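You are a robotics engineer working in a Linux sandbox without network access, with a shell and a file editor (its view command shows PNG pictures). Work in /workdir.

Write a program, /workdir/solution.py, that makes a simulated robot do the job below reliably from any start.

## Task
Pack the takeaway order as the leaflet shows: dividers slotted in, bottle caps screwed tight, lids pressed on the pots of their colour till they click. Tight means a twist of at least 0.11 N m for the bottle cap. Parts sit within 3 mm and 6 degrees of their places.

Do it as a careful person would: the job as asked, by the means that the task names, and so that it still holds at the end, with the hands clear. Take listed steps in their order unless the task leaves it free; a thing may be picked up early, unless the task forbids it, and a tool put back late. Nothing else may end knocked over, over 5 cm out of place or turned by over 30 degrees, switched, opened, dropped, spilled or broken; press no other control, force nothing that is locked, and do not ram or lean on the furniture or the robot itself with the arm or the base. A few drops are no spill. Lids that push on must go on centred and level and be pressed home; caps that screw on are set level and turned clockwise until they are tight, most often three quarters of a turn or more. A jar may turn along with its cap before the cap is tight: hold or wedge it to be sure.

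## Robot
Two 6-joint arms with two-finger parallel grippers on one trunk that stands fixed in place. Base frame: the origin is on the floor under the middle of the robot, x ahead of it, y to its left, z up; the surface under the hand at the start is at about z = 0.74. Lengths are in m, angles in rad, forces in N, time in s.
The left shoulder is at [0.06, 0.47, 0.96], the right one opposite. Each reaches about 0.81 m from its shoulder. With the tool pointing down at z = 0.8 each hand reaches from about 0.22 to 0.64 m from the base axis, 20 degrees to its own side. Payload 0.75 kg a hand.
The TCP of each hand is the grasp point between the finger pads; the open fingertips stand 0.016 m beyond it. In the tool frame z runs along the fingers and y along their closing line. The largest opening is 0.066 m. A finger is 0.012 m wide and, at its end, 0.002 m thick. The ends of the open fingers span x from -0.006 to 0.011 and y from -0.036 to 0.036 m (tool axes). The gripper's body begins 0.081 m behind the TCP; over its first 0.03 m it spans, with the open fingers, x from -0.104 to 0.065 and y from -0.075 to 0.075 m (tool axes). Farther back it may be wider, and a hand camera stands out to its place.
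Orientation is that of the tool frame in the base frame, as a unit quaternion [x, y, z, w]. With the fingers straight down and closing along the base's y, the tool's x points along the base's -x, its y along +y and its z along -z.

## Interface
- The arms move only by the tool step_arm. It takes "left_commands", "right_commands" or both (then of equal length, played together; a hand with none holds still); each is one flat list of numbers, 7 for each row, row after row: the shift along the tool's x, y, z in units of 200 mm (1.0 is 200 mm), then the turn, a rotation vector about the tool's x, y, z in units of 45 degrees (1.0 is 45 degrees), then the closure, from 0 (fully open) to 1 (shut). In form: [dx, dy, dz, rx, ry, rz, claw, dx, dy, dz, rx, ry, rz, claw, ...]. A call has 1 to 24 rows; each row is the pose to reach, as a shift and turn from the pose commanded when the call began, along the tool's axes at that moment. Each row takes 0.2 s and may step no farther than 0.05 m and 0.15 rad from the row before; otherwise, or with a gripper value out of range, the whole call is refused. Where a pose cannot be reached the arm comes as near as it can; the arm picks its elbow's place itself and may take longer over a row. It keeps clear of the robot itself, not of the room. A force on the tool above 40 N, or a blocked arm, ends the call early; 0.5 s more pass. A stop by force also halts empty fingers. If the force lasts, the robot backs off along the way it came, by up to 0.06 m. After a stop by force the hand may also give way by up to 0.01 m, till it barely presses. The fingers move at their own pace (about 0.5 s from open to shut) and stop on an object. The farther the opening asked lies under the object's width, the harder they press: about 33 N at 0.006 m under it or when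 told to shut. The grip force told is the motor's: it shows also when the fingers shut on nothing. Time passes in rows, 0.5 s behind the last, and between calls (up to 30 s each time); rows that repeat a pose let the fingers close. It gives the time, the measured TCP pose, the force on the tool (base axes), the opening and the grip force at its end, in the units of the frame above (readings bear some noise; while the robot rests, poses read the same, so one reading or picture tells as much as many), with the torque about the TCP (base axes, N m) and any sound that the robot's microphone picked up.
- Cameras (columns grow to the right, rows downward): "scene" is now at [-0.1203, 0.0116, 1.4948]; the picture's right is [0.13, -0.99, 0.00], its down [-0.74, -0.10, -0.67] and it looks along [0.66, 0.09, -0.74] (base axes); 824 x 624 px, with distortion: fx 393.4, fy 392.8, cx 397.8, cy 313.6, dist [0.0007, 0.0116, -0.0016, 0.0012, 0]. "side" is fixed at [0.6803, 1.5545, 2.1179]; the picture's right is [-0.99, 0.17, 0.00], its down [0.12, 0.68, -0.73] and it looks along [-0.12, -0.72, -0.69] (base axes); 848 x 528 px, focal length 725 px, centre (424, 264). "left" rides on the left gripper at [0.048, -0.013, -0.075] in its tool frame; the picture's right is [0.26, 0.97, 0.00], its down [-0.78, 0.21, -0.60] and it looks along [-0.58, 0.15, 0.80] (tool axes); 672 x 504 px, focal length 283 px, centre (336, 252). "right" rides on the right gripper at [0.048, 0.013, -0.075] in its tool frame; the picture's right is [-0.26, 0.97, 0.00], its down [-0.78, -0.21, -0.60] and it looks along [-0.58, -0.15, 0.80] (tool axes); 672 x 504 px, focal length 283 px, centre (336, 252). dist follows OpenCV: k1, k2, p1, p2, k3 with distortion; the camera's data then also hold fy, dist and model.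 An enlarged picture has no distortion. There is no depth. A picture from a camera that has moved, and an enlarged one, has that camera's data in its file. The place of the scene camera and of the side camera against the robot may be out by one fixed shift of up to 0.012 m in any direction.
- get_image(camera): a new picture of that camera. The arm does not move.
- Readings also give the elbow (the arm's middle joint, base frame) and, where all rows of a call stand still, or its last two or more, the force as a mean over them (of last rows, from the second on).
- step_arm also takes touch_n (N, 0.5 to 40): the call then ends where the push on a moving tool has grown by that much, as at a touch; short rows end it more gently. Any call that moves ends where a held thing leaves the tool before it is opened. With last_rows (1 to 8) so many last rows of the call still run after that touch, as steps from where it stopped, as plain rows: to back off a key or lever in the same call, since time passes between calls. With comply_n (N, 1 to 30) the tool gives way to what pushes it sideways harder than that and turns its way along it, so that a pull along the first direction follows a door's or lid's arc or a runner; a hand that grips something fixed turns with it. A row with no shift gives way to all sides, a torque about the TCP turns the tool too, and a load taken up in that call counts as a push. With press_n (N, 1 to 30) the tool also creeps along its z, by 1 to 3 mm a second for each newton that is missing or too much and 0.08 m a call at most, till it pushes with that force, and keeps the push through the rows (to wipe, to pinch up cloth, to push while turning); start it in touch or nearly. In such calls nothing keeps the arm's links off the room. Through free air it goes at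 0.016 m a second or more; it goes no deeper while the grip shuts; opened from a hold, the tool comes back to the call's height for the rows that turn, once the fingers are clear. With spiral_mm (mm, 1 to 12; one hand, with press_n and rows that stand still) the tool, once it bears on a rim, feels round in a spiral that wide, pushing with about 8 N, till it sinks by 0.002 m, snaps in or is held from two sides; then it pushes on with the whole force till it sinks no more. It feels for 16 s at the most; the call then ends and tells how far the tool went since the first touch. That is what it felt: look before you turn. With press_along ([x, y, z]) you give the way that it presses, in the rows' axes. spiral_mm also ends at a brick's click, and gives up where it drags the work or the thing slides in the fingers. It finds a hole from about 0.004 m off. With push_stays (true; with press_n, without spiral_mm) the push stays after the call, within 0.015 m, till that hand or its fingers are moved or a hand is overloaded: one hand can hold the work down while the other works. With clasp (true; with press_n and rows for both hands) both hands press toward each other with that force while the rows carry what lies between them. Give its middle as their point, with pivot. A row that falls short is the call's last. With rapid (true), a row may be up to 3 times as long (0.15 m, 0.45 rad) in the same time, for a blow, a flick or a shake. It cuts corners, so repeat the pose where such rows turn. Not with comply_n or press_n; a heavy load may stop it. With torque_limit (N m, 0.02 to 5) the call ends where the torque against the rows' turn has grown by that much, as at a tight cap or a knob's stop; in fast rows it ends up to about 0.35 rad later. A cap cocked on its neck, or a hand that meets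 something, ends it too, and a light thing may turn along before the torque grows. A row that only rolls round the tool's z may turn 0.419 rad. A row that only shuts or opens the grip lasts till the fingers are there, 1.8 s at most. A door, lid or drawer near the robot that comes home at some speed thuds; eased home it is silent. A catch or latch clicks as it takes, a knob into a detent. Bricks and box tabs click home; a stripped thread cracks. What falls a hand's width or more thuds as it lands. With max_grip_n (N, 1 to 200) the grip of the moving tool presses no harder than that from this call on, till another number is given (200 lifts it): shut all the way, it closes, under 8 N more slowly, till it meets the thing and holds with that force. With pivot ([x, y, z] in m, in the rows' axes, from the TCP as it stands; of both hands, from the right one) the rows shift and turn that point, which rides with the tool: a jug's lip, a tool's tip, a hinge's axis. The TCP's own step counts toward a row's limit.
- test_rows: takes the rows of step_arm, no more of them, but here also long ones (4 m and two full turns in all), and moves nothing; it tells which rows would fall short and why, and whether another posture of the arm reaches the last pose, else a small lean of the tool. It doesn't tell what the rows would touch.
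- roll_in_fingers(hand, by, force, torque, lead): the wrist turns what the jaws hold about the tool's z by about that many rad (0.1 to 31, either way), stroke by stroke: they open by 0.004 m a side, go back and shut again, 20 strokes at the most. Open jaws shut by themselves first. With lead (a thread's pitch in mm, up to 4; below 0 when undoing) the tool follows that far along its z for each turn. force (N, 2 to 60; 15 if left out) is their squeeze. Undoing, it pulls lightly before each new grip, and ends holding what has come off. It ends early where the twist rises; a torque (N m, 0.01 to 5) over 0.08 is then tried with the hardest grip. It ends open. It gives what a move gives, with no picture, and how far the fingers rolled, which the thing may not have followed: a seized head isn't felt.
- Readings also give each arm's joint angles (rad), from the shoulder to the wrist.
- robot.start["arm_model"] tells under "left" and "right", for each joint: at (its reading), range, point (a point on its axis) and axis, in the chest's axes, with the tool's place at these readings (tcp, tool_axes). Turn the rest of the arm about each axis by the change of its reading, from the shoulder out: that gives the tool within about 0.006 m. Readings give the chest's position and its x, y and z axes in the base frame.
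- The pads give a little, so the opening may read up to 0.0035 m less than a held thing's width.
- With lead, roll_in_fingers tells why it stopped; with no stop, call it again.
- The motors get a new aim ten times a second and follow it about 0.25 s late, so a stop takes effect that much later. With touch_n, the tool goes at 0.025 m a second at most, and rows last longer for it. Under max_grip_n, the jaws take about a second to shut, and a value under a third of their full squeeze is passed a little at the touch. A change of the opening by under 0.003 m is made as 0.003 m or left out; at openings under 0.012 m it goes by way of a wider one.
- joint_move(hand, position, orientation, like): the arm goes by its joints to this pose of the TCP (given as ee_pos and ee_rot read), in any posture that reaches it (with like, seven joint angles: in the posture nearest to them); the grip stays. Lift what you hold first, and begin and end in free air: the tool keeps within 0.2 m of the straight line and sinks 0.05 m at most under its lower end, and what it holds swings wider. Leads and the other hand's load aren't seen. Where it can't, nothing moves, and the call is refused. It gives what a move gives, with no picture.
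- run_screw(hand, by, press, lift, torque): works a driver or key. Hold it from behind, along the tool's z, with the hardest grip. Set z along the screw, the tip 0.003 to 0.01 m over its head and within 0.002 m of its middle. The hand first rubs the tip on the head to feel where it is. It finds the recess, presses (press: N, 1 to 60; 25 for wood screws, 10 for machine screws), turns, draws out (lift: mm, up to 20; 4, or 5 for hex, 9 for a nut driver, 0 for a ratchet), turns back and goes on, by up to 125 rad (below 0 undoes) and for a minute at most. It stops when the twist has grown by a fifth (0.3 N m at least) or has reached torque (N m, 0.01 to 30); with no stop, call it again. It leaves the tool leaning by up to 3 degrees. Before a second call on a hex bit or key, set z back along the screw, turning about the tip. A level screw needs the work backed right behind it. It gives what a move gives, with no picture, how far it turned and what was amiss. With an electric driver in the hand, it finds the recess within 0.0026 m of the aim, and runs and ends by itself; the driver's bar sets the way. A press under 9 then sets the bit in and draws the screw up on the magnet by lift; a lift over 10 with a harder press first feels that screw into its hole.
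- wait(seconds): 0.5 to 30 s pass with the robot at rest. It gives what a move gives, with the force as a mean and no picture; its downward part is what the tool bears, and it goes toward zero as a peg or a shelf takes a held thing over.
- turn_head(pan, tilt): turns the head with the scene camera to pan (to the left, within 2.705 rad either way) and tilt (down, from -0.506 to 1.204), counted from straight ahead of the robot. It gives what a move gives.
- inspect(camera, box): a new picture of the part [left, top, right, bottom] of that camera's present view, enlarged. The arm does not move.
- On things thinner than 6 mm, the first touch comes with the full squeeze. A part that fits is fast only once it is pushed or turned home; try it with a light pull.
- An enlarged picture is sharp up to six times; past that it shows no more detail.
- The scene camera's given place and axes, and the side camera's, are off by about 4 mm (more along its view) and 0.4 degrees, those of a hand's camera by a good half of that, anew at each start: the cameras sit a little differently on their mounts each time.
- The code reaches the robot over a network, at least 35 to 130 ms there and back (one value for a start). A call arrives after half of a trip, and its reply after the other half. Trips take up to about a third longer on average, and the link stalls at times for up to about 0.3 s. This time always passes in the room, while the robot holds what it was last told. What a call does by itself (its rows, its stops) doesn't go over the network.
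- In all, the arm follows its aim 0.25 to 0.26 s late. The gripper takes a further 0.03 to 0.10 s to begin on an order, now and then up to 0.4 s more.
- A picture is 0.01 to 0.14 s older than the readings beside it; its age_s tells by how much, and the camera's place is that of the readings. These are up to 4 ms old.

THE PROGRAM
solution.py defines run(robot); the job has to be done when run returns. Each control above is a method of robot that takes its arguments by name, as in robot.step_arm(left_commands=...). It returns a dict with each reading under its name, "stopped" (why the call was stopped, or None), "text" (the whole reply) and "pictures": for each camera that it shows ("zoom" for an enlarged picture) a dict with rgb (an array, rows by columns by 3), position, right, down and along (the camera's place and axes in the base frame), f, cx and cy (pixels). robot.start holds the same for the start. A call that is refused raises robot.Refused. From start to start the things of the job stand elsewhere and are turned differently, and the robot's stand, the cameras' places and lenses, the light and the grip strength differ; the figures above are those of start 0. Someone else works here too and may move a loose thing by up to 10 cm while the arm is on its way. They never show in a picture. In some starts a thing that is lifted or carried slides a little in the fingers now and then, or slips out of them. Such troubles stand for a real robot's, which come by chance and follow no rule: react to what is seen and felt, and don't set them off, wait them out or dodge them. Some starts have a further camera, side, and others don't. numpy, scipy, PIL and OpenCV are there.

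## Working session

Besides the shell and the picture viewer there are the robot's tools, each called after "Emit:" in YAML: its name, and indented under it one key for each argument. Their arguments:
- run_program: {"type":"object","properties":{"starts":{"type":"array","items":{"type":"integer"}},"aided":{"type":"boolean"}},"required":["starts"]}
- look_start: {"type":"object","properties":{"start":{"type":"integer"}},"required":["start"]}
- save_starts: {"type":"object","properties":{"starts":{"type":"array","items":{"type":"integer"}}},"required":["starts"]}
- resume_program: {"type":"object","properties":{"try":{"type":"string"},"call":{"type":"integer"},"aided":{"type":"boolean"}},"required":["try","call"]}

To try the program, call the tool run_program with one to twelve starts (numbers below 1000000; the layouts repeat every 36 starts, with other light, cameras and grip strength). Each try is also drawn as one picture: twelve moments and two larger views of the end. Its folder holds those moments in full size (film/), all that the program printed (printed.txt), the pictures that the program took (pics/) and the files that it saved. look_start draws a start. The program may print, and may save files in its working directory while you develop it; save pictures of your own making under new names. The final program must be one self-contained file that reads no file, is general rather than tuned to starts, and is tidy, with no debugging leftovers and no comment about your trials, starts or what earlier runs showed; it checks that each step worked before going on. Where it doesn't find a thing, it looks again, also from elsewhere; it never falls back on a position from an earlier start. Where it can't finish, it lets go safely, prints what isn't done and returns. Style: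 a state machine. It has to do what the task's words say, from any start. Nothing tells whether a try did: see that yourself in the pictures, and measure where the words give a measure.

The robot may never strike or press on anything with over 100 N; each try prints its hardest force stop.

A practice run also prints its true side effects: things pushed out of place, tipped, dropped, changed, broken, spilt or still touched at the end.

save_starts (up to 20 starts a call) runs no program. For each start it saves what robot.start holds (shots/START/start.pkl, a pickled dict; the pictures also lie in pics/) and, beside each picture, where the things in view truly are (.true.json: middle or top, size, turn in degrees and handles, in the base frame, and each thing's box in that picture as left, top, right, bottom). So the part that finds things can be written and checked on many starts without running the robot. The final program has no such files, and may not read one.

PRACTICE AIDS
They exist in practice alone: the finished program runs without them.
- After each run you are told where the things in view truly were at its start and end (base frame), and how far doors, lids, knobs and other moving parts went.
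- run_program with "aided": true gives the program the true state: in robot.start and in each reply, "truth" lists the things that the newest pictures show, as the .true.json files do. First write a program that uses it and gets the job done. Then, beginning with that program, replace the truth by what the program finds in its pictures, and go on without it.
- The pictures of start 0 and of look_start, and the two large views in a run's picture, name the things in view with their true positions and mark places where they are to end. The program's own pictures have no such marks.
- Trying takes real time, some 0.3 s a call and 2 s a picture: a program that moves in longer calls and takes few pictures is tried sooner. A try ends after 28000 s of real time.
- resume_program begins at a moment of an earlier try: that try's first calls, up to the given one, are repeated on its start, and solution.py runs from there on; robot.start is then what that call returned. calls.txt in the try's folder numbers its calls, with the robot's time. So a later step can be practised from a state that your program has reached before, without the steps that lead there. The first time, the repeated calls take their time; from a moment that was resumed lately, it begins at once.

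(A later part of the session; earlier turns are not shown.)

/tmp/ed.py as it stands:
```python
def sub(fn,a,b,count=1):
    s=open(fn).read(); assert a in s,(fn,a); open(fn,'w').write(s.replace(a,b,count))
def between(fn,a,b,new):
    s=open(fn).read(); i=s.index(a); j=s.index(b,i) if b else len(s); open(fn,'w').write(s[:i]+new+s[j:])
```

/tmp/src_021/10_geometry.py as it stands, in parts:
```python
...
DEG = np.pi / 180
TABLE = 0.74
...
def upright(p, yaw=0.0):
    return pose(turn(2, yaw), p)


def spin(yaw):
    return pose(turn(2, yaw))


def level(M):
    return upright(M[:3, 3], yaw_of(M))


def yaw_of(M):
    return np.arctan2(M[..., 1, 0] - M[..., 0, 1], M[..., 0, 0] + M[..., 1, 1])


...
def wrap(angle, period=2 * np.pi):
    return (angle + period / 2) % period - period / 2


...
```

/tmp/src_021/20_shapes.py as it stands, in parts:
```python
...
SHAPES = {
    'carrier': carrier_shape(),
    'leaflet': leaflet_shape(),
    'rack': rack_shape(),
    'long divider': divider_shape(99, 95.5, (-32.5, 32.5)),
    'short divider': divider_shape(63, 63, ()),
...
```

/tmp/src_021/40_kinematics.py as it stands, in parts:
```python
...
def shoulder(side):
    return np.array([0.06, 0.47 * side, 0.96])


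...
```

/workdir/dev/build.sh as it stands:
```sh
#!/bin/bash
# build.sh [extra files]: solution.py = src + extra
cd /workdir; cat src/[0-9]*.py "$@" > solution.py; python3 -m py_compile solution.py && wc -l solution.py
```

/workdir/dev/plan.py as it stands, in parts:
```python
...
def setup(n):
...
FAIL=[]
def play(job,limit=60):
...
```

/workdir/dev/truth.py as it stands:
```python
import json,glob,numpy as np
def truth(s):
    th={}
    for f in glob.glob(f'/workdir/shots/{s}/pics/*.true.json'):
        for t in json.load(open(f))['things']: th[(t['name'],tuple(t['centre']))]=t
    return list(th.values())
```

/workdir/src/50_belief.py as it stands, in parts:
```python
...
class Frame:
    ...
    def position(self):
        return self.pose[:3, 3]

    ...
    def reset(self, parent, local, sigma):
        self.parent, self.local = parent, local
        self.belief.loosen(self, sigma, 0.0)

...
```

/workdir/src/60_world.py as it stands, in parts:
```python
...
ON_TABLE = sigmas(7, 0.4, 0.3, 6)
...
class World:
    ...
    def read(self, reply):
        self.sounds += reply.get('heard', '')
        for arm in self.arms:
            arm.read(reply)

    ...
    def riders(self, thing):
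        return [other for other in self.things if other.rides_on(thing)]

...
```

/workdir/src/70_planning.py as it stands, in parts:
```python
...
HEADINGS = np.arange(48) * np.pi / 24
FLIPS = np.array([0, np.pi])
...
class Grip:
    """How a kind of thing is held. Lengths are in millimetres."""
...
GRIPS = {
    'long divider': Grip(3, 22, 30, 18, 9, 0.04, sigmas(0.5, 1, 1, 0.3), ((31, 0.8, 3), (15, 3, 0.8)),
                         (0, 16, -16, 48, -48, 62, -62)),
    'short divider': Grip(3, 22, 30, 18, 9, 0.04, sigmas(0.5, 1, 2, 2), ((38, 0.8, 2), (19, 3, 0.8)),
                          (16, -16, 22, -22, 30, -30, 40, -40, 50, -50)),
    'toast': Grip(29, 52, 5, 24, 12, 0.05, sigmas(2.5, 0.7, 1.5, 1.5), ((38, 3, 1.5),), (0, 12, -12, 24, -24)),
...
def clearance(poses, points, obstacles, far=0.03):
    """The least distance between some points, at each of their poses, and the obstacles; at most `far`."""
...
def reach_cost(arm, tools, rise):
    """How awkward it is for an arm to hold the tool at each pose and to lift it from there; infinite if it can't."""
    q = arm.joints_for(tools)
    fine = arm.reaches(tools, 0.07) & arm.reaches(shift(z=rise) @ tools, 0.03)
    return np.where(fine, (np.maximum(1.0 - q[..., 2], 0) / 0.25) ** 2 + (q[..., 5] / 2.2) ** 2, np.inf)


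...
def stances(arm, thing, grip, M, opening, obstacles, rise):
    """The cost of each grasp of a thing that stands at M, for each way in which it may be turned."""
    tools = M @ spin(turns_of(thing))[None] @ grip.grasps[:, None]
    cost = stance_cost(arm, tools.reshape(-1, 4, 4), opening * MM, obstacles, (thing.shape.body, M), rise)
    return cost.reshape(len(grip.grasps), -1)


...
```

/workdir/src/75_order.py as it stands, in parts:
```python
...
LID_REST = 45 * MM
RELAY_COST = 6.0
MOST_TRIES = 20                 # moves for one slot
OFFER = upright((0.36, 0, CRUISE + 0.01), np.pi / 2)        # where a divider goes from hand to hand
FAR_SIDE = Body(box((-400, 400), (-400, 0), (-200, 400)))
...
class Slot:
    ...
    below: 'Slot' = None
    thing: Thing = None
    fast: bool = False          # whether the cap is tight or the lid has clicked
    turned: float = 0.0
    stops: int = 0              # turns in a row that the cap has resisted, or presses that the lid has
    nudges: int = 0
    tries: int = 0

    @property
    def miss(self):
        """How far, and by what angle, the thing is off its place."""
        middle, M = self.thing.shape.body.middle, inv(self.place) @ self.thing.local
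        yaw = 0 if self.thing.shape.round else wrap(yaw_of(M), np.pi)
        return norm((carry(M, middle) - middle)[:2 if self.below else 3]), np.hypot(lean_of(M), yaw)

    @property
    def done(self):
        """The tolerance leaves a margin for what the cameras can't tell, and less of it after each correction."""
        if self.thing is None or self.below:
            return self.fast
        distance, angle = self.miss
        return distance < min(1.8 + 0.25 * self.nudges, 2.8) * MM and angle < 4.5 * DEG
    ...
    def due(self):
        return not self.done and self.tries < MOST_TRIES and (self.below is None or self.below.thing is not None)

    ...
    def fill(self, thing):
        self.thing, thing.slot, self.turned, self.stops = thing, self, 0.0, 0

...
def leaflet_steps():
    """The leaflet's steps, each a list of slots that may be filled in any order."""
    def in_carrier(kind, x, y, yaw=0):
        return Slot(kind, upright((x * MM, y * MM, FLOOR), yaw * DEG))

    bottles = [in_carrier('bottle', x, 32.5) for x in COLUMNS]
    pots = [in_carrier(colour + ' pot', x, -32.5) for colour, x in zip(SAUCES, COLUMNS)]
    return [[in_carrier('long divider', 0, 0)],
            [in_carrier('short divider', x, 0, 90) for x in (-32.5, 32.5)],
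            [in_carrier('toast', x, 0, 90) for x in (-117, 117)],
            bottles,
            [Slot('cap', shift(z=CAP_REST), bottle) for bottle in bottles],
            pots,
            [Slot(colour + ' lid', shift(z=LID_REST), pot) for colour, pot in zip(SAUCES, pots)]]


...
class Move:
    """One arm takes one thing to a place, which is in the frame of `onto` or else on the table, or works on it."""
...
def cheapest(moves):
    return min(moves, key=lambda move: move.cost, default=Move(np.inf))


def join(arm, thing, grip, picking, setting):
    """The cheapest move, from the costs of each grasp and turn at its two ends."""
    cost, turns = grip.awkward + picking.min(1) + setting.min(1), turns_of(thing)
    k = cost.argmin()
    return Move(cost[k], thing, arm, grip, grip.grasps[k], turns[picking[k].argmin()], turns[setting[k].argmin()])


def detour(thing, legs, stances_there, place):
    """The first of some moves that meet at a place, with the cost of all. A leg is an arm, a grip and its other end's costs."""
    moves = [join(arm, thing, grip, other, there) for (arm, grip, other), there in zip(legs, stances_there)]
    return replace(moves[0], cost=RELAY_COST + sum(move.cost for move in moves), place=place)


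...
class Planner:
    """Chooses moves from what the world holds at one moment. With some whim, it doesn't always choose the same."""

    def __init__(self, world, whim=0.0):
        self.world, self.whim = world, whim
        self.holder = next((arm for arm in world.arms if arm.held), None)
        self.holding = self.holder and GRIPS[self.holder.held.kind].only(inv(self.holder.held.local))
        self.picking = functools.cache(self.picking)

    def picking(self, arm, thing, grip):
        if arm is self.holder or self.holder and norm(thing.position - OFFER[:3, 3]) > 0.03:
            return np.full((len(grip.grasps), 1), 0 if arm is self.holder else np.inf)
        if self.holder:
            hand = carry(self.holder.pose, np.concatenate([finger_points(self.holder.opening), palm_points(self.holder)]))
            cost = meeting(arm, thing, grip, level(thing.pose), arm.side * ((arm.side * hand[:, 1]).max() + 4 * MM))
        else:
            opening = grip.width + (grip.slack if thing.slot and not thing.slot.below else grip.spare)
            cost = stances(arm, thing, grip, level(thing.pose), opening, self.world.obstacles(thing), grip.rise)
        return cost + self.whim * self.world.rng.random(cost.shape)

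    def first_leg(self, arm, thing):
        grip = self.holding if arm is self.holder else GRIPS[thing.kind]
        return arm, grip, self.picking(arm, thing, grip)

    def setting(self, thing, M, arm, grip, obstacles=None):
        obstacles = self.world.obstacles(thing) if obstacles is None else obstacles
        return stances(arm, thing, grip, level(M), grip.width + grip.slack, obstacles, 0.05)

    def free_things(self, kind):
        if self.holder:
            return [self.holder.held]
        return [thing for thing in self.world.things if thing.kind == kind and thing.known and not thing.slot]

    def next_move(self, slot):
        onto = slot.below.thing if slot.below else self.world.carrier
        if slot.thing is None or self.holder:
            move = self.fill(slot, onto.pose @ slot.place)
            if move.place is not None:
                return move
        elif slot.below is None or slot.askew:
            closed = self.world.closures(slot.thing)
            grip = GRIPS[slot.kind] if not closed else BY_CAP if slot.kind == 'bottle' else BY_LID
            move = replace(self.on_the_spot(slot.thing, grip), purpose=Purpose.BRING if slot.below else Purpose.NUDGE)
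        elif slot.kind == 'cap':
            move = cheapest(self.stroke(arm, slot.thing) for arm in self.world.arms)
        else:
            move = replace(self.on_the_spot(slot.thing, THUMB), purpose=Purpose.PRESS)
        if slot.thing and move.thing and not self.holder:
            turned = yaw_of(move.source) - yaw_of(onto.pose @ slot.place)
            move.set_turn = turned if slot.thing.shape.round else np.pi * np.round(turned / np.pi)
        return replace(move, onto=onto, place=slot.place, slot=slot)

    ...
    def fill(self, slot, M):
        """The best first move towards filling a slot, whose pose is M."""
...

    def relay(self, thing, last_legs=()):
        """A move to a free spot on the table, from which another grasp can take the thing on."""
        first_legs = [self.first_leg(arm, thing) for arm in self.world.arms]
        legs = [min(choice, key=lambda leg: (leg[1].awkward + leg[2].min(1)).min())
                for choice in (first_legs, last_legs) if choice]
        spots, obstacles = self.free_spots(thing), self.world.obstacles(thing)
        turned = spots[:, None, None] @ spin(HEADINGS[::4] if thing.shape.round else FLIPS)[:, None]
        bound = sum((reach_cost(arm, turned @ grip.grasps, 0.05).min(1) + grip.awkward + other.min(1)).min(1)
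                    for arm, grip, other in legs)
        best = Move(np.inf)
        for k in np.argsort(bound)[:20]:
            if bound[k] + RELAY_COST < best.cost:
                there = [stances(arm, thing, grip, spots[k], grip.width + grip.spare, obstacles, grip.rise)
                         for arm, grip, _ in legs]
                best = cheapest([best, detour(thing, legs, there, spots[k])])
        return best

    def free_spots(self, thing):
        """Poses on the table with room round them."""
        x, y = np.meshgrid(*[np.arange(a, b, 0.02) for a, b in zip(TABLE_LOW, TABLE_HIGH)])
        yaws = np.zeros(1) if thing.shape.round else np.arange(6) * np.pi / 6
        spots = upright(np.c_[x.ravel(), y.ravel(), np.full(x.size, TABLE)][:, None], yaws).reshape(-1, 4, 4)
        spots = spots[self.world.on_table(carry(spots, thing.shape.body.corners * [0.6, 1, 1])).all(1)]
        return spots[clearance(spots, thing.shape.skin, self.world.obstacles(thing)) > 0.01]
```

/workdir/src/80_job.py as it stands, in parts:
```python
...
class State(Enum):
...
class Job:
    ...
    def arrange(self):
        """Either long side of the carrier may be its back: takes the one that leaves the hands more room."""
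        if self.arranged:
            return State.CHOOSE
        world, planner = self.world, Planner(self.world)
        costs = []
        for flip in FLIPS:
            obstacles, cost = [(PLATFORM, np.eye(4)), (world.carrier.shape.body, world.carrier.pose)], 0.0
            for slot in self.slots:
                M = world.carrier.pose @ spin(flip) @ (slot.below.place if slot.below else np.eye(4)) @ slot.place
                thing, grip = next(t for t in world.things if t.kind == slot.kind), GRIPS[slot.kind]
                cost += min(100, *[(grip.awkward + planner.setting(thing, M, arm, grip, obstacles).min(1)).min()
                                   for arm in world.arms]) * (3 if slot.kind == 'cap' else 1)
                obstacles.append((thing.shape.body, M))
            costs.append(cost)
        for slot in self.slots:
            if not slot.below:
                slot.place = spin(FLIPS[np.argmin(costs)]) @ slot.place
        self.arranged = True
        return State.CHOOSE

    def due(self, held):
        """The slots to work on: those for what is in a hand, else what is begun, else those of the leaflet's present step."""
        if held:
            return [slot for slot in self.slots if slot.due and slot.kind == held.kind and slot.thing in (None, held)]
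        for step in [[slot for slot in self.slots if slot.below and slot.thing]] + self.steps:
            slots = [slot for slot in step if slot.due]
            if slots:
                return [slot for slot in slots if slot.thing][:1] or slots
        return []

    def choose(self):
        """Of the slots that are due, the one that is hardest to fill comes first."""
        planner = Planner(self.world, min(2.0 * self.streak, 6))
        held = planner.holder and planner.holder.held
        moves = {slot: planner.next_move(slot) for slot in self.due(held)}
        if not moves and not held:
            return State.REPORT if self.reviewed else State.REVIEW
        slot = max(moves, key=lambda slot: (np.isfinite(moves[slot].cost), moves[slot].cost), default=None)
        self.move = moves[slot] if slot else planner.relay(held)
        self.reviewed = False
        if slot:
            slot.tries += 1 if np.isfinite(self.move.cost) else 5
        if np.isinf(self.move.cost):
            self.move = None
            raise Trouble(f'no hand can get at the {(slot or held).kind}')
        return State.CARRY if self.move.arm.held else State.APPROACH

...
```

```bash
cd /workdir; cat src/10_geometry.py src/20_shapes.py; cat dev/harness.py
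```

```text
"""Packs the takeaway order into its carrier, in the order of the leaflet.

Every part has a small geometric model. The edges of these models are fitted to the pictures, and one Kalman
filter keeps the poses of the parts, the cameras' mounts and the errors of the arms' joints. A planner chooses arm,
grasp and path. A state machine takes each part through find, pick, carry, set, fasten and check.
"""
import functools
import itertools
from dataclasses import dataclass, replace
from enum import Enum, auto

import cv2
import numpy as np
from numpy.linalg import inv, norm
from scipy.spatial import ConvexHull
from scipy.spatial.transform import Rotation

MM = 1e-3
DEG = np.pi / 180
TABLE = 0.74


# ---------------------------------------------------------------------------------------------------- geometry

def turn(axis, angle):
    """Rotation matrix, or a stack of them, about the x (0), y (1) or z (2) axis."""
    angle = np.asarray(angle, float)
    i, j = (axis + 1) % 3, (axis + 2) % 3
    R = np.zeros(angle.shape + (3, 3))
    R[..., axis, axis] = 1
    R[..., i, i] = R[..., j, j] = np.cos(angle)
    R[..., j, i] = np.sin(angle)
    R[..., i, j] = -np.sin(angle)
    return R


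def pose(R=np.eye(3), p=(0, 0, 0)):
    R, p = np.asarray(R, float), np.asarray(p, float)
    M = np.zeros(np.broadcast_shapes(R.shape[:-2], p.shape[:-1]) + (4, 4))
    M[..., :3, :3], M[..., :3, 3], M[..., 3, 3] = R, p, 1
    return M


def shift(x=0.0, y=0.0, z=0.0):
    return pose(p=np.stack(np.broadcast_arrays(x, y, z), -1))


def upright(p, yaw=0.0):
    return pose(turn(2, yaw), p)


def spin(yaw):
    return pose(turn(2, yaw))


def level(M):
    return upright(M[:3, 3], yaw_of(M))


def yaw_of(M):
    return np.arctan2(M[..., 1, 0] - M[..., 0, 1], M[..., 0, 0] + M[..., 1, 1])


def lean_of(M):
    return np.arccos(np.clip(M[..., 2, 2], -1, 1))


def wrap(angle, period=2 * np.pi):
    return (angle + period / 2) % period - period / 2


def from_twist(x):
    return pose(Rotation.from_rotvec(x[..., 3:]).as_matrix(), x[..., :3])


def to_twist(M):
    return np.concatenate([M[..., :3, 3], Rotation.from_matrix(M[..., :3, :3]).as_rotvec()], -1)


def adjoint(M):
    R = M[:3, :3]
    return np.block([[R, np.cross(M[:3, 3], R.T).T], [np.zeros((3, 3)), R]])


def carry(M, X):
    """Points X moved by the pose M, or by each of a stack of poses."""
    X = np.asarray(X, float)
    if X.ndim == 1:
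        return M[..., :3, :3] @ X + M[..., :3, 3]
    return X @ np.swapaxes(M[..., :3, :3], -1, -2) + M[..., None, :3, 3]


def box(xs, ys, zs):
    """Corners of a box whose extents are given in millimetres."""
    return np.array(list(itertools.product(xs, ys, zs))) * MM


def rings(profile, count=24):
    """Points of a body of revolution whose (radius, height) pairs are given in millimetres."""
    a = np.arange(count) * 2 * np.pi / count
    return np.concatenate([np.c_[r * np.cos(a), r * np.sin(a), np.full(count, z)] for r, z in profile]) * MM


def skin(corners, spacing):
    """Points spread over the surface of the convex hull of some corners."""
    points = []
    for a, b, c in corners[ConvexHull(corners).simplices]:
        n = int(np.ceil(2 * max(norm(a - b), norm(b - c), norm(c - a)) / spacing))
        i, j = np.triu_indices(n + 1)
        points.append((np.outer(i, a) + np.outer(j - i, b) + np.outer(n - j, c)) / n)
    points = np.concatenate(points)
    outermost = np.argsort(-norm(points - corners.mean(0), axis=1))
    points = np.concatenate([corners, points[outermost]])
    return points[np.unique(np.floor(points / spacing), axis=0, return_index=True)[1]]


class Body:
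    """A union of convex parts, each kept as the planes that bound it."""

    def __init__(self, *parts):
        self.parts = parts
        planes = [np.unique(ConvexHull(part).equations.round(5), axis=0) for part in parts]
        self.starts = np.cumsum([0] + [len(p) for p in planes[:-1]])
        planes = np.concatenate(planes)
        self.normals, self.offsets = planes[:, :3].T, planes[:, 3]
        self.corners = np.concatenate(parts)
        self.low, self.high = self.corners.min(0), self.corners.max(0)
        self.middle, self.radius = (self.low + self.high) / 2, norm(self.high - self.low) / 2

    def distance(self, X, far=0.03):
        """A lower bound on the distance of each point, negative inside and at most `far`."""
        result = np.full(X.shape[:-1], far)
        near = np.all((X > self.low - far) & (X < self.high + far), -1)
        if near.any():
            depth = np.maximum.reduceat(X[near] @ self.normals + self.offsets, self.starts, 1)
            result[near] = np.minimum(depth.min(1), far)
        return result

    def hides(self, eye, X, behind=False):
        """Whether the body lies on the line from the eye to each point, or also on its continuation."""
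        ray = eye - X
        result = np.zeros(len(X), bool)
        near = norm(np.cross(self.middle - X, ray), axis=1) < self.radius * norm(ray, axis=1)
        if near.any():
            rate = ray[near] @ self.normals + 1e-12
            t = -(X[near] @ self.normals + self.offsets + 0.3 * MM) / rate
            enter = np.maximum.reduceat(np.where(rate < 0, t, -np.inf), self.starts, 1)
            leave = np.minimum.reduceat(np.where(rate > 0, t, np.inf), self.starts, 1)
            result[near] = ((enter < leave) & (enter < 1) & ((leave > 0) | behind)).any(1)
        return result


# ------------------------------------------------------------------------------------------------------ shapes
# A shape's origin is the middle of its foot, with z up and x along its length. Sizes are in millimetres.
# A visible edge names the colour channel that rises across it, towards its `inward` side.

LIGHT, WARM, BLUE, RED, YELLOW, GREEN, DARK, ANY = range(8)


def line(a, b, inward, channel, spacing=5.0):
    """Edge samples along a straight line, as rows of point, tangent, inward direction and channel."""
    a, b = np.array(a, float), np.array(b, float)
    count = max(2, int(norm(b - a) / spacing))
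    t = (np.arange(count)[:, None] + 0.5) / count
    rest = np.r_[(b - a) / norm(b - a), inward, channel]
    return np.c_[(a + t * (b - a)) * MM, np.tile(rest, (count, 1))]


def circle(radius, height, outward, up, channel, count=40):
    """Edge samples round the z axis; the channel rises along the given mix of outward and up."""
    a = np.arange(count) * 2 * np.pi / count
    c, s, one = np.cos(a), np.sin(a), np.ones(count)
    return np.c_[radius * MM * c, radius * MM * s, height * MM * one, -s, c, 0 * one,
                 outward * c, outward * s, up * one, channel * one]


def rounded_box(length, width, height, radius):
    steps = np.linspace(0, np.pi / 2, 4)
    ball = np.array([[np.cos(a) * np.cos(b), np.sin(a) * np.cos(b), np.sin(b)] for a in steps for b in steps])
    octant = np.unique((np.array([length, width, height]) / 2 - radius + radius * ball).round(6), axis=0)
    corners = np.concatenate([octant * signs for signs in itertools.product((1, -1), repeat=3)])
    return (corners + [0, 0, height / 2]) * MM


@dataclass(eq=False)
class Shape:
    body: Body
    colour: str
    outlines: tuple = ()        # convex point sets, each with (lowest z, highest z, channel) bands of its outline
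    edges: np.ndarray = None
    round: bool = False
    probes: np.ndarray = None   # points that show the shape's colour from wherever they are seen
    halo: np.ndarray = None     # points beside it that don't
    vagueness: float = 1.0      # how much less than usual its edges are to be trusted

    def __post_init__(self):
        self.size = self.body.high - self.body.low
        self.skin = skin(self.body.corners, max(10 * MM, self.body.radius / 10))
        if self.probes is None:
            shell = skin(self.body.corners, self.body.radius / 2.2)
            inwards = self.body.middle - shell
            self.probes = shell + 3.5 * MM * inwards / norm(inwards, axis=1)[:, None]


def whole(channel):
    return ((-1000, 1000, channel),)


def turned_shape(profile, colour, channel, edges=None):
    return Shape(Body(rings(profile)), colour, ((rings(profile, 72), whole(channel)),), edges, True)


def carrier_shape():
    x, y, z, wall, inner = 138, 66.5, 34, 3, 96
    parts, edges = [box((-x, x), (-y, y), (0, FLOOR / MM))], []
    for s in (1, -1):
        parts += [box((-x, x), (s * y, s * (y - wall)), (0, z)), box((s * x, s * (x - wall)), (-y, y), (0, z))]
        edges += [line((-x + 4, s * y, z), (x - 4, s * y, z), (0, -s, 0), WARM, 7),
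                  line((-inner + 4, s * (y - wall), z), (inner - 4, s * (y - wall), z), (0, s, 0), WARM, 7),
                  line((s * x, -y + 4, z), (s * x, y - 4, z), (-s, 0, 0), WARM, 6),
                  line((s * (x - wall), -y + 6, z), (s * (x - wall), y - 6, z), (s, 0, 0), WARM, 6)]
        for u in (1, -1):
            parts.append(box((s * inner, s * (inner + wall)), (u * 1.9, u * y), (0, z)))
            edges += [line((s * inner, u * 6, z), (s * inner, u * (y - 6), z), (s, 0, 0), WARM, 6),
                      line((s * (inner + wall), u * 6, z), (s * (inner + wall), u * (y - 6), z), (-s, 0, 0), WARM, 6)]
    return Shape(Body(*parts), 'card', (), np.concatenate(edges))


def divider_shape(half, foot, top_slots):
    """A plate whose lower part is `foot` long from the middle, with slots from above or else one from below."""
    h, t, slot, step = 38, 1.5, 1.9, 16
    ends = [-half, *np.add.outer(top_slots, [-3.5, 3.5]).ravel(), half]
    edges = []
    for s in (1, -1):
        edges += [line((a + 1, s * t, h), (b - 1, s * t, h), (0, -s, 0), LIGHT, 4) for a, b in zip(ends[::2], ends[1::2])]
        for u in (1, -1):
            edges += [line((u * half, s * t, step + 2), (u * half, s * t, h - 1), (1, 0, 0), ANY, 2.5),
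                      line((u * foot, s * t, 4), (u * foot, s * t, step - 1), (1, 0, 0), ANY, 2.5),
                      line((u * 6, s * t, 0), (u * (foot - 4), s * t, 0), (0, 0, 1), ANY, 7)]
            edges += [line((x + u * slot, s * t, 21), (x + u * slot, s * t, 35), (1, 0, 0), ANY, 3.5) for x in top_slots]
            if not top_slots:
                edges.append(line((u * slot, s * t, 3), (u * slot, s * t, 17), (1, 0, 0), ANY, 3.5))
    body = Body(box((-half, half), (-t, t), (step, h)), box((-foot, foot), (-t, t), (0, step + 1)))
    return Shape(body, 'board', (), np.concatenate(edges))


def bottle_shape():
    belly = [(24, 0.8), (26.4, 2), (27.1, 4.5), (27.1, 78), (26.5, 85), (25, 92), (22.1, 99), (17.2, 106.3)]
    neck = [(15, 108), (15, 119), (14.4, 120)]
    outlines = ((rings(belly, 72), ((-1, 26, LIGHT), (40, 75, BLUE), (79, 105, LIGHT))),
                (rings(neck, 72), ((110, 121, LIGHT),)))
    edges = np.concatenate([circle(27, 76, 0, -1, BLUE, 60), circle(12.1, 120, 1, 0, LIGHT)])
    return Shape(Body(rings([(24, 0)] + belly[2:4] + belly[5:]), rings([(15, 106), (15, 120)])),
                 'bottle', outlines, edges, True)


def toast_shape():
    core = np.concatenate([box((-56, 56), (-10.5, 10.5), (4, 76)), box((-52, 52), (-14.5, 14.5), (4, 76)),
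                           box((-52, 52), (-10.5, 10.5), (0, 80))])
    return Shape(Body(core), 'toast', ((rounded_box(111.6, 28.6, 79.2, 4) + [0, 0, 0.6 * MM], whole(WARM)),))


def rack_shape():
    base = box((-85, 85), (-55, 55), (0, 7))
    body = Body(base, box((-50, -40), (-52, 52), (0, 20)), box((40, 50), (-52, 52), (0, 20)))
    return Shape(body, 'rack', ((base, whole(BLUE)),), probes=box(range(-81, 82, 27), range(-51, 52, 17), [5]),
                 vagueness=3.0)


def leaflet_shape():
    half, foot, top = 208, (0, 5), (150, 266)
    edges = [line((-half, *foot), (half, *foot), (0, 1, 1), LIGHT, 7)]
    edges += [line((s * half, *foot), (s * half, 60, 109), (-s, 0, 0), LIGHT, 5) for s in (1, -1)]
    corners = np.array([(s * half, y, z) for s in (1, -1) for y, z in (foot, top, (195, 0), (0, 0))]) * MM
    across = np.linspace(5 - half, half - 5, 16)
    probes = np.concatenate([box(across, [y], [z]) for y, z in ((4, 12), (20, 40), (40, 75))])
    halo = np.concatenate([box(across, [-8], [0]), box((-half - 8, half + 8), (0, 10, 20, 30), [15])])
    return Shape(Body(corners), 'paper', (), np.concatenate(edges), probes=probes, halo=halo)


FLOOR = 3 * MM
SAUCES = {'red': RED, 'yellow': YELLOW, 'green': GREEN}
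SHAPES = {
    'carrier': carrier_shape(),
    'leaflet': leaflet_shape(),
    'rack': rack_shape(),
    'long divider': divider_shape(99, 95.5, (-32.5, 32.5)),
    'short divider': divider_shape(63, 63, ()),
    'toast': toast_shape(),
    'bottle': bottle_shape(),
    'cap': turned_shape([(17.4, 0), (18, 2.3), (18.1, 13), (17.4, 14.6)], 'blue', BLUE),
    **{c + ' pot': turned_shape([(23.3, 0.3), (26.15, 50), (25.7, 51.6)], c, ch) for c, ch in SAUCES.items()},
    **{c + ' lid': turned_shape([(29.1, 0), (29.4, 8.5), (28.4, 9.9)], c, ch) for c, ch in SAUCES.items()},
}
# Colours against which a shape's edges can't be told.
ALIKE = {'card': ('toast',), 'board': ('toast', 'bottle', 'paper'), 'toast': ('toast', 'paper', 'yellow', 'red'),
         'bottle': ('bottle', 'toast', 'paper', 'board'), 'paper': (), 'rack': (), 'blue': ('blue', 'rack', 'paper'),
         'red': ('red', 'paper'), 'yellow': ('yellow', 'paper'), 'green': ('green', 'paper')}


# ---- development harness
import pickle, time, io, base64, zlib, traceback
np.set_printoptions(precision=4, suppress=True, linewidth=200)
RESUME=None
class Recorder:
    def __init__(s, robot):
        s.robot=robot; s.start=robot.start; s.Refused=robot.Refused; s.log=[('start',{},s.pack(robot.start))]; s.truth=robot.start.get('truth'); s.n=0; s.spent=0; s.marks=[]; s.looks=[]; s.notes=[]; s.clock=robot.start.get('clock',0)
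    def pack(s,r):
        r=dict(r)
        if r.get('pictures'): r['pictures']={k:{**p,'rgb':cv2.imencode('.png',p['rgb'],[cv2.IMWRITE_PNG_COMPRESSION,1])[1].tobytes()} for k,p in r['pictures'].items()}
        return r
    def __getattr__(s,name):
        f=getattr(s.robot,name)
        def call(**kw):
            t=time.time(); r=f(**kw); s.spent+=time.time()-t; s.n+=1; s.log.append((name,kw,s.pack(r))); s.clock=r.get('clock',s.clock); s.last=r
            if 'truth' in r: s.truth=r['truth']
            return r
        return call
    def save(s,**extra):
        pickle.dump(dict(log=s.log,marks=s.marks,looks=s.looks,notes=s.notes,**extra),open('log.pkl','wb'))
def all_grips(): return {**GRIPS,**{k:v for k,v in globals().items() if isinstance(v,Grip)}}
def freeze(job):
    names={id(v):('shape',k) for k,v in SHAPES.items()}; names.update({id(v):('grip',k) for k,v in all_grips().items()})
    class P(pickle.Pickler):
        def persistent_id(s,o):
            if o is job.world.robot: return ('robot',0)
            if isinstance(o,type) and globals().get(o.__name__) is o and o.__module__==Job.__module__: return ('class',o.__name__)
            if isinstance(o,State): return ('state',o.name)
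            if isinstance(o,Purpose): return ('purpose',o.name)
            return names.get(id(o))
    f=io.BytesIO(); P(f,2).dump(job); return zlib.compress(f.getvalue(),1)
def thaw(data,robot):
    class U(pickle.Unpickler):
        def persistent_load(s,p): return {'robot':lambda k:robot,'shape':SHAPES.get,'class':globals().get,'state':lambda k:State[k],'purpose':lambda k:Purpose[k],'grip':all_grips().get}[p[0]](p[1])
    return U(io.BytesIO(zlib.decompress(data))).load()
def note(job,*a):
    r=job.world.robot; r.notes.append('%4d %6.1f '%(r.n,r.clock)+' '.join(map(str,a)))
def drive(job,stop=lambda job:False):
    r=job.world.robot
    try:
        while job.state is not State.DONE and not stop(job):
            r.marks.append((r.n,job.state.name,freeze(job)))
            m=job.move; st=job.state
            k=job.troubles; job.step()
            if job.troubles>k: note(job,'TROUBLE')
            m=job.move
            if m and m.thing:
                t=m.thing; extra=''
                if st is State.CHOOSE and m.grasp is not None: extra='%s %s span %.0f cost %.1f lean %.0f off %.0f %s'%(m.purpose.name,m.arm.name,m.span/DEG,m.cost,lean_of(m.grasp@pose(turn(0,np.pi)))/DEG,carry(m.grasp,PAD)[0]/MM,'' if m.slot else 'RELAY')
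                elif st is State.GRIP: extra='open %.1f inhand %s'%(m.arm.opening/MM,(to_twist(m.grasp@t.local)/np.repeat([MM,DEG],3)).round(1))
                elif st.name in('CARRY','SET','CHECK','SCREW','PRESS'):
                    e=to_twist(inv(m.target)@t.pose)/np.repeat([MM,DEG],3); extra='err %s'%e.round(1)
                if t.fit and st is not State.CHOOSE: extra+=' fit %d/%d'%(t.fit.matched,t.fit.expected)
                note(job,st.name,t.kind,extra)
            else: note(job,st.name)
    except Exception: print(traceback.format_exc()[-1500:])
    r.marks.append((r.n,job.state.name,freeze(job)))
JOB=[]; _look=World.look
def logged_look(w,camera,around=None,**kw):
    if JOB: w.robot.looks.append((w.robot.n+1,camera.name,around,kw,freeze(JOB[0])))
    return _look(w,camera,around,**kw)
World.look=logged_look
def begin(robot):
    JOB.append(begin2(robot)); return JOB[0]
def begin2(robot):
    robot=Recorder(robot)
    if RESUME:
        robot.n=RESUME[0]; return thaw(base64.b64decode(RESUME[1]),robot)
    return Job(robot)
def finish(job):
    r=job.world.robot; r.save(first=RESUME[0] if RESUME else 0); open('notes.txt','w').write('\n'.join(r.notes)+'\n'); print('calls',r.n,'clock',r.clock,'done',sum(s.done for st in job.steps for s in st))
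import re
def tell(job,what,M,push,pic=True):
    w=job.world; r=w.robot.last; a=push.arm; pic=pic and w.robot.truth is not None
    if pic: w.photograph(w.scene,carry(job.move.thing.pose,box((-50,50),(-50,50),(-110,40))))
    T=sorted([t for t in w.robot.truth if 'div' not in t['name'] and norm(np.array(t['centre'][:2])-M[:2,3])<.02],key=lambda t:t['centre'][2]) if pic else []
    note(job,'   ',what,'d',((a.pose@push.frame-job.move.thing.pose)[:3,3]/MM).round(1),'F',a.force.round(),'Tz %.2f'%a.torque[2],(r['stopped'] or '')[:18],
         'b %s y%.0f t%.0f z%.0f t%.0f rel %.0f'%((np.array(T[0]['centre'])*1e3).astype(int),T[0]['yaw'],T[0]['tilt'],T[1]['centre'][2]*1e3,T[1]['tilt'],(T[1]['yaw']-T[0]['yaw'])%360) if len(T)==2 else '',*[l[:90] for l in r['text'].split('\n') if not re.match('left|right|chest|head|clock|stopped',l)])

KIND={'takeaway carrier':'carrier','ayran bottle':'bottle','relish pot':'red pot','mustard pot':'yellow pot','herb dip pot':'green pot','wrapped toast':'toast','bottle cap':'cap','red pot lid':'red lid','green pot lid':'green lid','yellow pot lid':'yellow lid'}
def judge(job):
    """True misses at the end, in an aided run."""
    w=job.world
    if w.robot.truth is None: return
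    T={}
    for cam in w.cameras:
        w.photograph(cam)
        for t in w.robot.truth: T[t['name'],tuple(t['centre'])]=t
    T=list(T.values()); c=[t for t in T if 'carrier' in t['name']][0]
    C=upright([*c['centre'][:2],TABLE],yaw_of(w.carrier.pose)+wrap(c['yaw']*DEG-yaw_of(w.carrier.pose),np.pi)); out=[]
    for s in job.slots:
        M=C@(s.below.place if s.below else np.eye(4))@s.place
        own=[t for t in T if KIND.get(t['name'],t['name'])==s.kind]
        if not own: continue
        t=min(own,key=lambda t:norm(t['centre'][:2]-M[:2,3])); d=norm(t['centre'][:2]-M[:2,3])/MM
        yaw=0 if SHAPES[s.kind].round else wrap(t['yaw']*DEG-yaw_of(M),np.pi)/DEG
        out.append('%s%.1f%s%s%s'%(s.kind[0]+s.kind[-1],d,'/y%.0f'%yaw if abs(yaw)>1.5 else '','/t%.0f'%t['tilt'] if t['tilt']>1 else '','/z%.0f'%((t['foot_top_z'][0]-M[2,3])/MM) if abs(t['foot_top_z'][0]-M[2,3])>1.2*MM else ''))
    print('true',' '.join(out))
```

```bash
cd /workdir; cat /tmp/ed.py; cat > /tmp/e1.py <<'EOF'
exec(open('/tmp/ed.py').read())
sub('src/70_planning.py',"'short divider': Grip(3, 22, 30, 18, 9,","'short divider': Grip(3, 22, 30, 11, 9,")
f='src/75_order.py'
sub(f,"""RELAY_COST = 6.0
""","""RELAY_COST = 6.0
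NEAR = 0.16                     # within which one thing may keep a hand off another
""")
sub(f,'''    @property
    def miss(self):''','''    @property
    def in_carrier(self):
        return self.below.place @ self.place if self.below else self.place

    @property
    def miss(self):''')
sub(f,'''    def in_carrier(kind, x, y, yaw=0):''','''    def cell(kind, x, y, yaw=0):''')
s=open(f).read()
for k in ("in_carrier('bottle'","in_carrier(colour","in_carrier('long","in_carrier('short","in_carrier('toast"):
    s=s.replace(k,k.replace('in_carrier','cell'))
open(f,'w').write(s)
between(f,'''    """Chooses moves from''','''        self.holder = next''','''    """Chooses moves from what the world holds, or would hold if some things were absent and other bodies had come.

    With some whim, it doesn't always choose the same.
    """

    def __init__(self, world, whim=0.0, absent=(), coming=()):
        self.world, self.whim, self.absent, self.coming = world, whim, absent, list(coming)
''')
sub(f,'''    def picking(self, arm, thing, grip):
''','''    def obstacles(self, thing):
        return self.world.obstacles(thing, *self.absent) + self.coming

    def picking(self, arm, thing, grip):
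''')
sub(f,"opening, self.world.obstacles(thing), grip.rise)","opening, self.obstacles(thing), grip.rise)")
sub(f,'''    def setting(self, thing, M, arm, grip, obstacles=None):
        obstacles = self.world.obstacles(thing) if obstacles is None else obstacles
        return stances(arm, thing, grip, level(M), grip.width + grip.slack, obstacles, 0.05)
''','''    def setting(self, thing, M, arm, grip):
        return stances(arm, thing, grip, level(M), grip.width + grip.slack, self.obstacles(thing), 0.05)

    def effort(self, thing):
        return min(least(self.first_leg(arm, thing)) for arm in self.world.arms)

    def loose_things(self):
        return [thing for thing in self.world.things[3:] if thing.known and thing.parent is None]
''')
sub(f,'''def detour(thing, legs''','''def least(leg):
    """A leg is an arm, a grip and the costs of its stances at one end of a move."""
    _, grip, costs = leg
    return (grip.awkward + costs.min(1)).min()


def detour(thing, legs''')
sub(f,"with the cost of all. A leg is an arm, a grip and its other end's costs.","with the cost of all.")
sub(f,'''            move = self.fill(slot, onto.pose @ slot.place)
            if move.place''','''            move = self.fill(slot, onto.pose @ slot.place)
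            if move.cost > 4 * RELAY_COST and not self.holder:
                move = cheapest([move, self.clear(slot, onto.pose @ slot.place)])
            if move.place''')
between(f,'''    def relay(self''','''    def free_spots''','''    def clear(self, slot, M):
        """A move that takes away a neighbour which keeps the hands off a slot or off what it needs."""
        places = np.array([M[:3, 3]] + [thing.position for thing in self.free_things(slot.kind)])
        moves = []
        for thing in self.loose_things():
            if thing.kind != slot.kind and norm(places - thing.position, axis=1).min() < NEAR:
                rest = Planner(self.world, absent=[thing]).fill(slot, M).cost
                if rest < 3 * RELAY_COST:
                    move = self.relay(thing, shunned=places)
                    moves.append(replace(move, cost=move.cost + rest))
        return cheapest(moves)

    def rescue(self, steps):
        """A move that takes a thing away from where the filled carrier would keep the hands off it, if there is one."""
        absent, coming, carrier = [], [], self.world.carrier.pose
        for step in steps:
            coming += [(SHAPES[slot.kind].body, carrier @ slot.in_carrier) for slot in step if not slot.thing]
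            things = [thing for thing in self.loose_things() if any(thing.kind == slot.kind for slot in step)]
            for thing in things:
                later = Planner(self.world, 0.0, absent, coming).effort(thing)
                if later > 2 * RELAY_COST and later > self.effort(thing) + 2 * RELAY_COST:
                    move = self.relay(thing, shunned=[M[:3, 3] for _, M in coming])
                    if move.cost < min(later, 5 * RELAY_COST):
                        return move
            absent += things
        return None

    def relay(self, thing, last_legs=(), shunned=()):
        """A move to a free spot on the table, from which another grasp can take the thing on."""
        first_legs = [self.first_leg(arm, thing) for arm in self.world.arms]
        legs = [min(choice, key=least) for choice in (first_legs, last_legs) if choice]
        spots, obstacles = self.free_spots(thing), self.obstacles(thing)
        crowding = 3 - clearance(spots, thing.shape.skin, obstacles) / 0.01
        for place in shunned:
            crowding = crowding + np.maximum(NEAR - norm(spots[:, :2, 3] - place[:2], axis=1), 0) / 0.01
        turned = spots[:, None, None] @ spin(HEADINGS[::4] if thing.shape.round else FLIPS)[:, None]
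        bound = crowding + sum((reach_cost(arm, turned @ grip.grasps, 0.05).min(1) + grip.awkward + other.min(1)).min(1)
                               for arm, grip, other in legs)
        best = Move(np.inf)
        for k in np.argsort(bound)[:20]:
            if bound[k] + RELAY_COST < best.cost:
                there = [stances(arm, thing, grip, spots[k], grip.width + grip.spare, obstacles, grip.rise)
                         for arm, grip, _ in legs]
                move = detour(thing, legs, there, spots[k])
                best = cheapest([best, replace(move, cost=move.cost + crowding[k])])
        return best

''')
sub(f,"clearance(spots, thing.shape.skin, self.world.obstacles(thing)) > 0.01","clearance(spots, thing.shape.skin, self.obstacles(thing)) > 0.01")
f='src/80_job.py'
between(f,'''        world, planner = self.world, Planner(self.world)
        costs''','''        for slot in self.slots:
            if not slot.below:''','''        world, costs = self.world, []
        for flip in FLIPS:
            planner, cost = Planner(world, absent=world.things[1:]), 0.0
            for slot in self.slots:
                M = world.carrier.pose @ spin(flip) @ slot.in_carrier
                thing, grip = next(t for t in world.things if t.kind == slot.kind), GRIPS[slot.kind]
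                cost += min(100, *[least((arm, grip, planner.setting(thing, M, arm, grip)))
                                   for arm in world.arms]) * (3 if slot.kind == 'cap' else 1)
                planner.coming.append((thing.shape.body, M))
            costs.append(cost)
''')
between(f,'''        if held:
            return [slot for slot in self.slots if slot.due''','''        for step in [[slot''','''        if held:
            unfilled = ([slot for slot in step if slot.due and not slot.thing] for step in self.steps)
            return [held.slot] if held.slot else [slot for slot in next(filter(None, unfilled), []) if slot.kind == held.kind]
''')
sub(f,'''        moves = {slot: planner.next_move(slot) for slot in self.due(held)}
''','''        self.move = None if held or self.streak > 2 else planner.rescue(self.steps)
        if self.move:
            return State.APPROACH
        moves = {slot: planner.next_move(slot) for slot in self.due(held)}
''')
EOF
python3 /tmp/e1.py; export OMP_NUM_THREADS=1 OPENBLAS_NUM_THREADS=1; cat dev/lib.py | head -20; (timeout 550 python3 dev/plan.py 6 12 0 1 2 3 4 5 7 > /tmp/p1.txt 2>&1 &  timeout 550 python3 dev/plan.py 8 9 10 11 13 14 15 16 17 > /tmp/p2.txt 2>&1; wait); cat /tmp/p1.txt /tmp/p2.txt
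```

```text
def sub(fn,a,b,count=1):
    s=open(fn).read(); assert a in s,(fn,a); open(fn,'w').write(s.replace(a,b,count))
def between(fn,a,b,new):
    s=open(fn).read(); i=s.index(a); j=s.index(b,i) if b else len(s); open(fn,'w').write(s[:i]+new+s[j:])
"""Loads the source modules into one namespace, plus drawing helpers."""
import re, glob, sys, pickle, json, time
from PIL import Image
for _f in sorted(glob.glob('/workdir/src/[0-9]*.py')): exec(compile(open(_f).read(),_f,'exec'))
np.set_printoptions(precision=4, suppress=True, linewidth=200)
def cam_of(pic):
    R=np.stack([pic['right'],pic['down'],pic['along']],1); u,_,v=np.linalg.svd(R)
    return pose(u@v,pic['position'])
def draw_edges(im,view,edges,k=1,col=None):
    off=edges.offsets(view,1.5) if len(edges) else []
    for p,o in zip(edges.pixels,off):
        c=col or ((0,255,0) if abs(o)<0.9 else (255,0,255))
        cv2.circle(im,(int((p[0]*k-.5)*16),int((p[1]*k-.5)*16)),int(11*max(1,k*0.7)),c,-1,cv2.LINE_AA,4)
    return im
def sheet(ims,fn='/tmp/a.png',Wd=2040):
    x=y=h=0; S=Image.new('RGB',(Wd,6000))
    for i in ims:
        if x+i.shape[1]>Wd: x=0;y+=h;h=0
        S.paste(Image.fromarray(i),(x,y)); x+=i.shape[1]+4; h=max(h,i.shape[0]+4)
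    S=S.crop((0,0,Wd,y+h)); S.thumbnail((1500,1300),Image.LANCZOS); S.save(fn)
6 26s grd:r17@43R to:l8R
12 23s sh:r18@36OFFER50 sh:l3@29H-30 sh:r12@22 grd:l10@15R P:r12@29
0 16s sh:l8@50
1 28s sh:r15@29OFFER40 sh:l4@22H16 sh:r14@29OFFER30 sh:l4@29H16 ret:r11@36R grt:r8@15R grd:r20@43R red:r9R
2 19s to:l8R
3 18s to:l7R grt:r8@29 grd:r9R
4 21s lo:l9@36 yet:r9@22R ret:r10@15R grt:r10R
5 23s lo:l8@43 grt:r8R ret:r9@15R
7 26s sh:r11@36 to:l7@8R to:l5@22TIP-16 to:l6@13R
8 26s to:l10@22 to:l20@43TIP-16 yet:r11@43R grt:r9@22R ret:r9R red:r10@22R grd:r11R yed:r12@43R
9 21s yet:r9@29R ret:r10@22R
10 35s ret:r10@22R grt:r8@15R grd:r12@36R red:r9@15R yed:r11R
11 25s to:l7R to:l10@22R
13 19s sh:r14@29OFFER30 sh:l4@29H16 ret:r9@50 grt:r8R
14 29s ret:r10@29R grt:r9@15R yet:r10@15R yed:r9@8R
15 20s to:l12R ~0/13 bo:l2@22 ~0/14 bo:l1@15 grd:l9@8R
16 23s ret:r8R grt:r8@8R grd:r9R red:r9@8R
17 24s sh:r14@29OFFER30 sh:l4@29H16 sh:r14@29OFFER30 sh:l4@29H16 to:r11@36R grt:r10@29R grd:r9R
```

```bash
cd /workdir; cat > dev/synth.py <<'EOF'
"""synth.py SEED...: plans jobs on perturbed layouts."""
exec(open('/workdir/dev/plan.py').read())
def gap(a,M,others):
    return min(clearance(M[None],a.shape.skin,others)[0],0.03)
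def synth(seed):
    rng=np.random.default_rng(seed); job=setup(seed%18); w=job.world
    if not(.55<w.leaflet.position[0]<.8): w.leaflet.reset(None,upright([.74,.1,TABLE],-np.pi/2),ON_TABLE); 
    tops=[t for t in w.things if t.parent is None and t is not w.leaflet]
    far=max(min(norm(t.position[:2]-shoulder(s)[:2]) for s in(1,-1)) for t in tops)
    for rep in range(3):
      for t in tops:
        for k in range(20):
            d=(.015 if t in(w.carrier,w.rack) else .035)*rng.standard_normal(2)
            M=upright([*(t.position[:2]+d),TABLE],yaw_of(t.pose)+rng.standard_normal()*(4 if t is w.rack else 15 if t is w.carrier else 60)*DEG)
            x,y=M[:2,3]
            if t is w.carrier and not(.368<x<.5 and -.065<y<.255): continue
            if t is w.rack and not(.243<x<.425 and -.303<y<-.08 and abs(wrap(yaw_of(M)-np.pi/2,np.pi))<20*DEG): continue
            if x<.22 or x>.78 or y<-.45 or y>.71 or min(norm(M[:2,3]-shoulder(s)[:2]) for s in(1,-1))>max(far,.7): continue
            obs=w.obstacles(t); skins=[(t,M)]+[(r,M@r.local) for r in w.riders(t)]
            if all(gap(a,A,obs)>.013 for a,A in skins) and all(gap(o,o.pose,[(a.shape.body,A) for a,A in skins])>.013 for o in w.things if o.known and o is not t and o.parent is not t):
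                t.local=M; break
    return job
if sys.argv[0].endswith('synth.py'):
    for n in [int(x) for x in sys.argv[1:] if x[0]!='-']:
        t0=time.time(); job=synth(n); FAIL.clear(); out=play(job,90)
        print(n,'%.0fs'%(time.time()-t0),'' if all(s.done for s in job.slots) else 'UNDONE',' '.join(out),flush=True)
EOF
export OMP_NUM_THREADS=1 OPENBLAS_NUM_THREADS=1; timeout 200 python3 dev/synth.py 100; dev/build.sh dev/harness.py dev/x_run.py; cat dev/x_run.py; rm -rf /tmp/src_022; cp -r src /tmp/src_022
nohup nice -n 19 python3 dev/synth.py $(seq 101 200) > /tmp/syn1.txt 2>&1 &
nohup sh -c 'for i in $(seq 200); do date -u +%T; top -bn1 | head -12 | tail -6; sleep 60; done' > /tmp/top.txt 2>&1 &
```

```text
100 29s  sh:r14@36OFFER40 sh:l3@15H22 ret:r9@8R grt:r9@15R grd:r11@29R red:r10R yed:r10R
2394 solution.py
def run(robot):
    job=begin(robot); drive(job,lambda j: j.world.robot.n>globals().get('STOP',1e9) or j.troubles>globals().get('MOST',8)); judge(job); finish(job)
```

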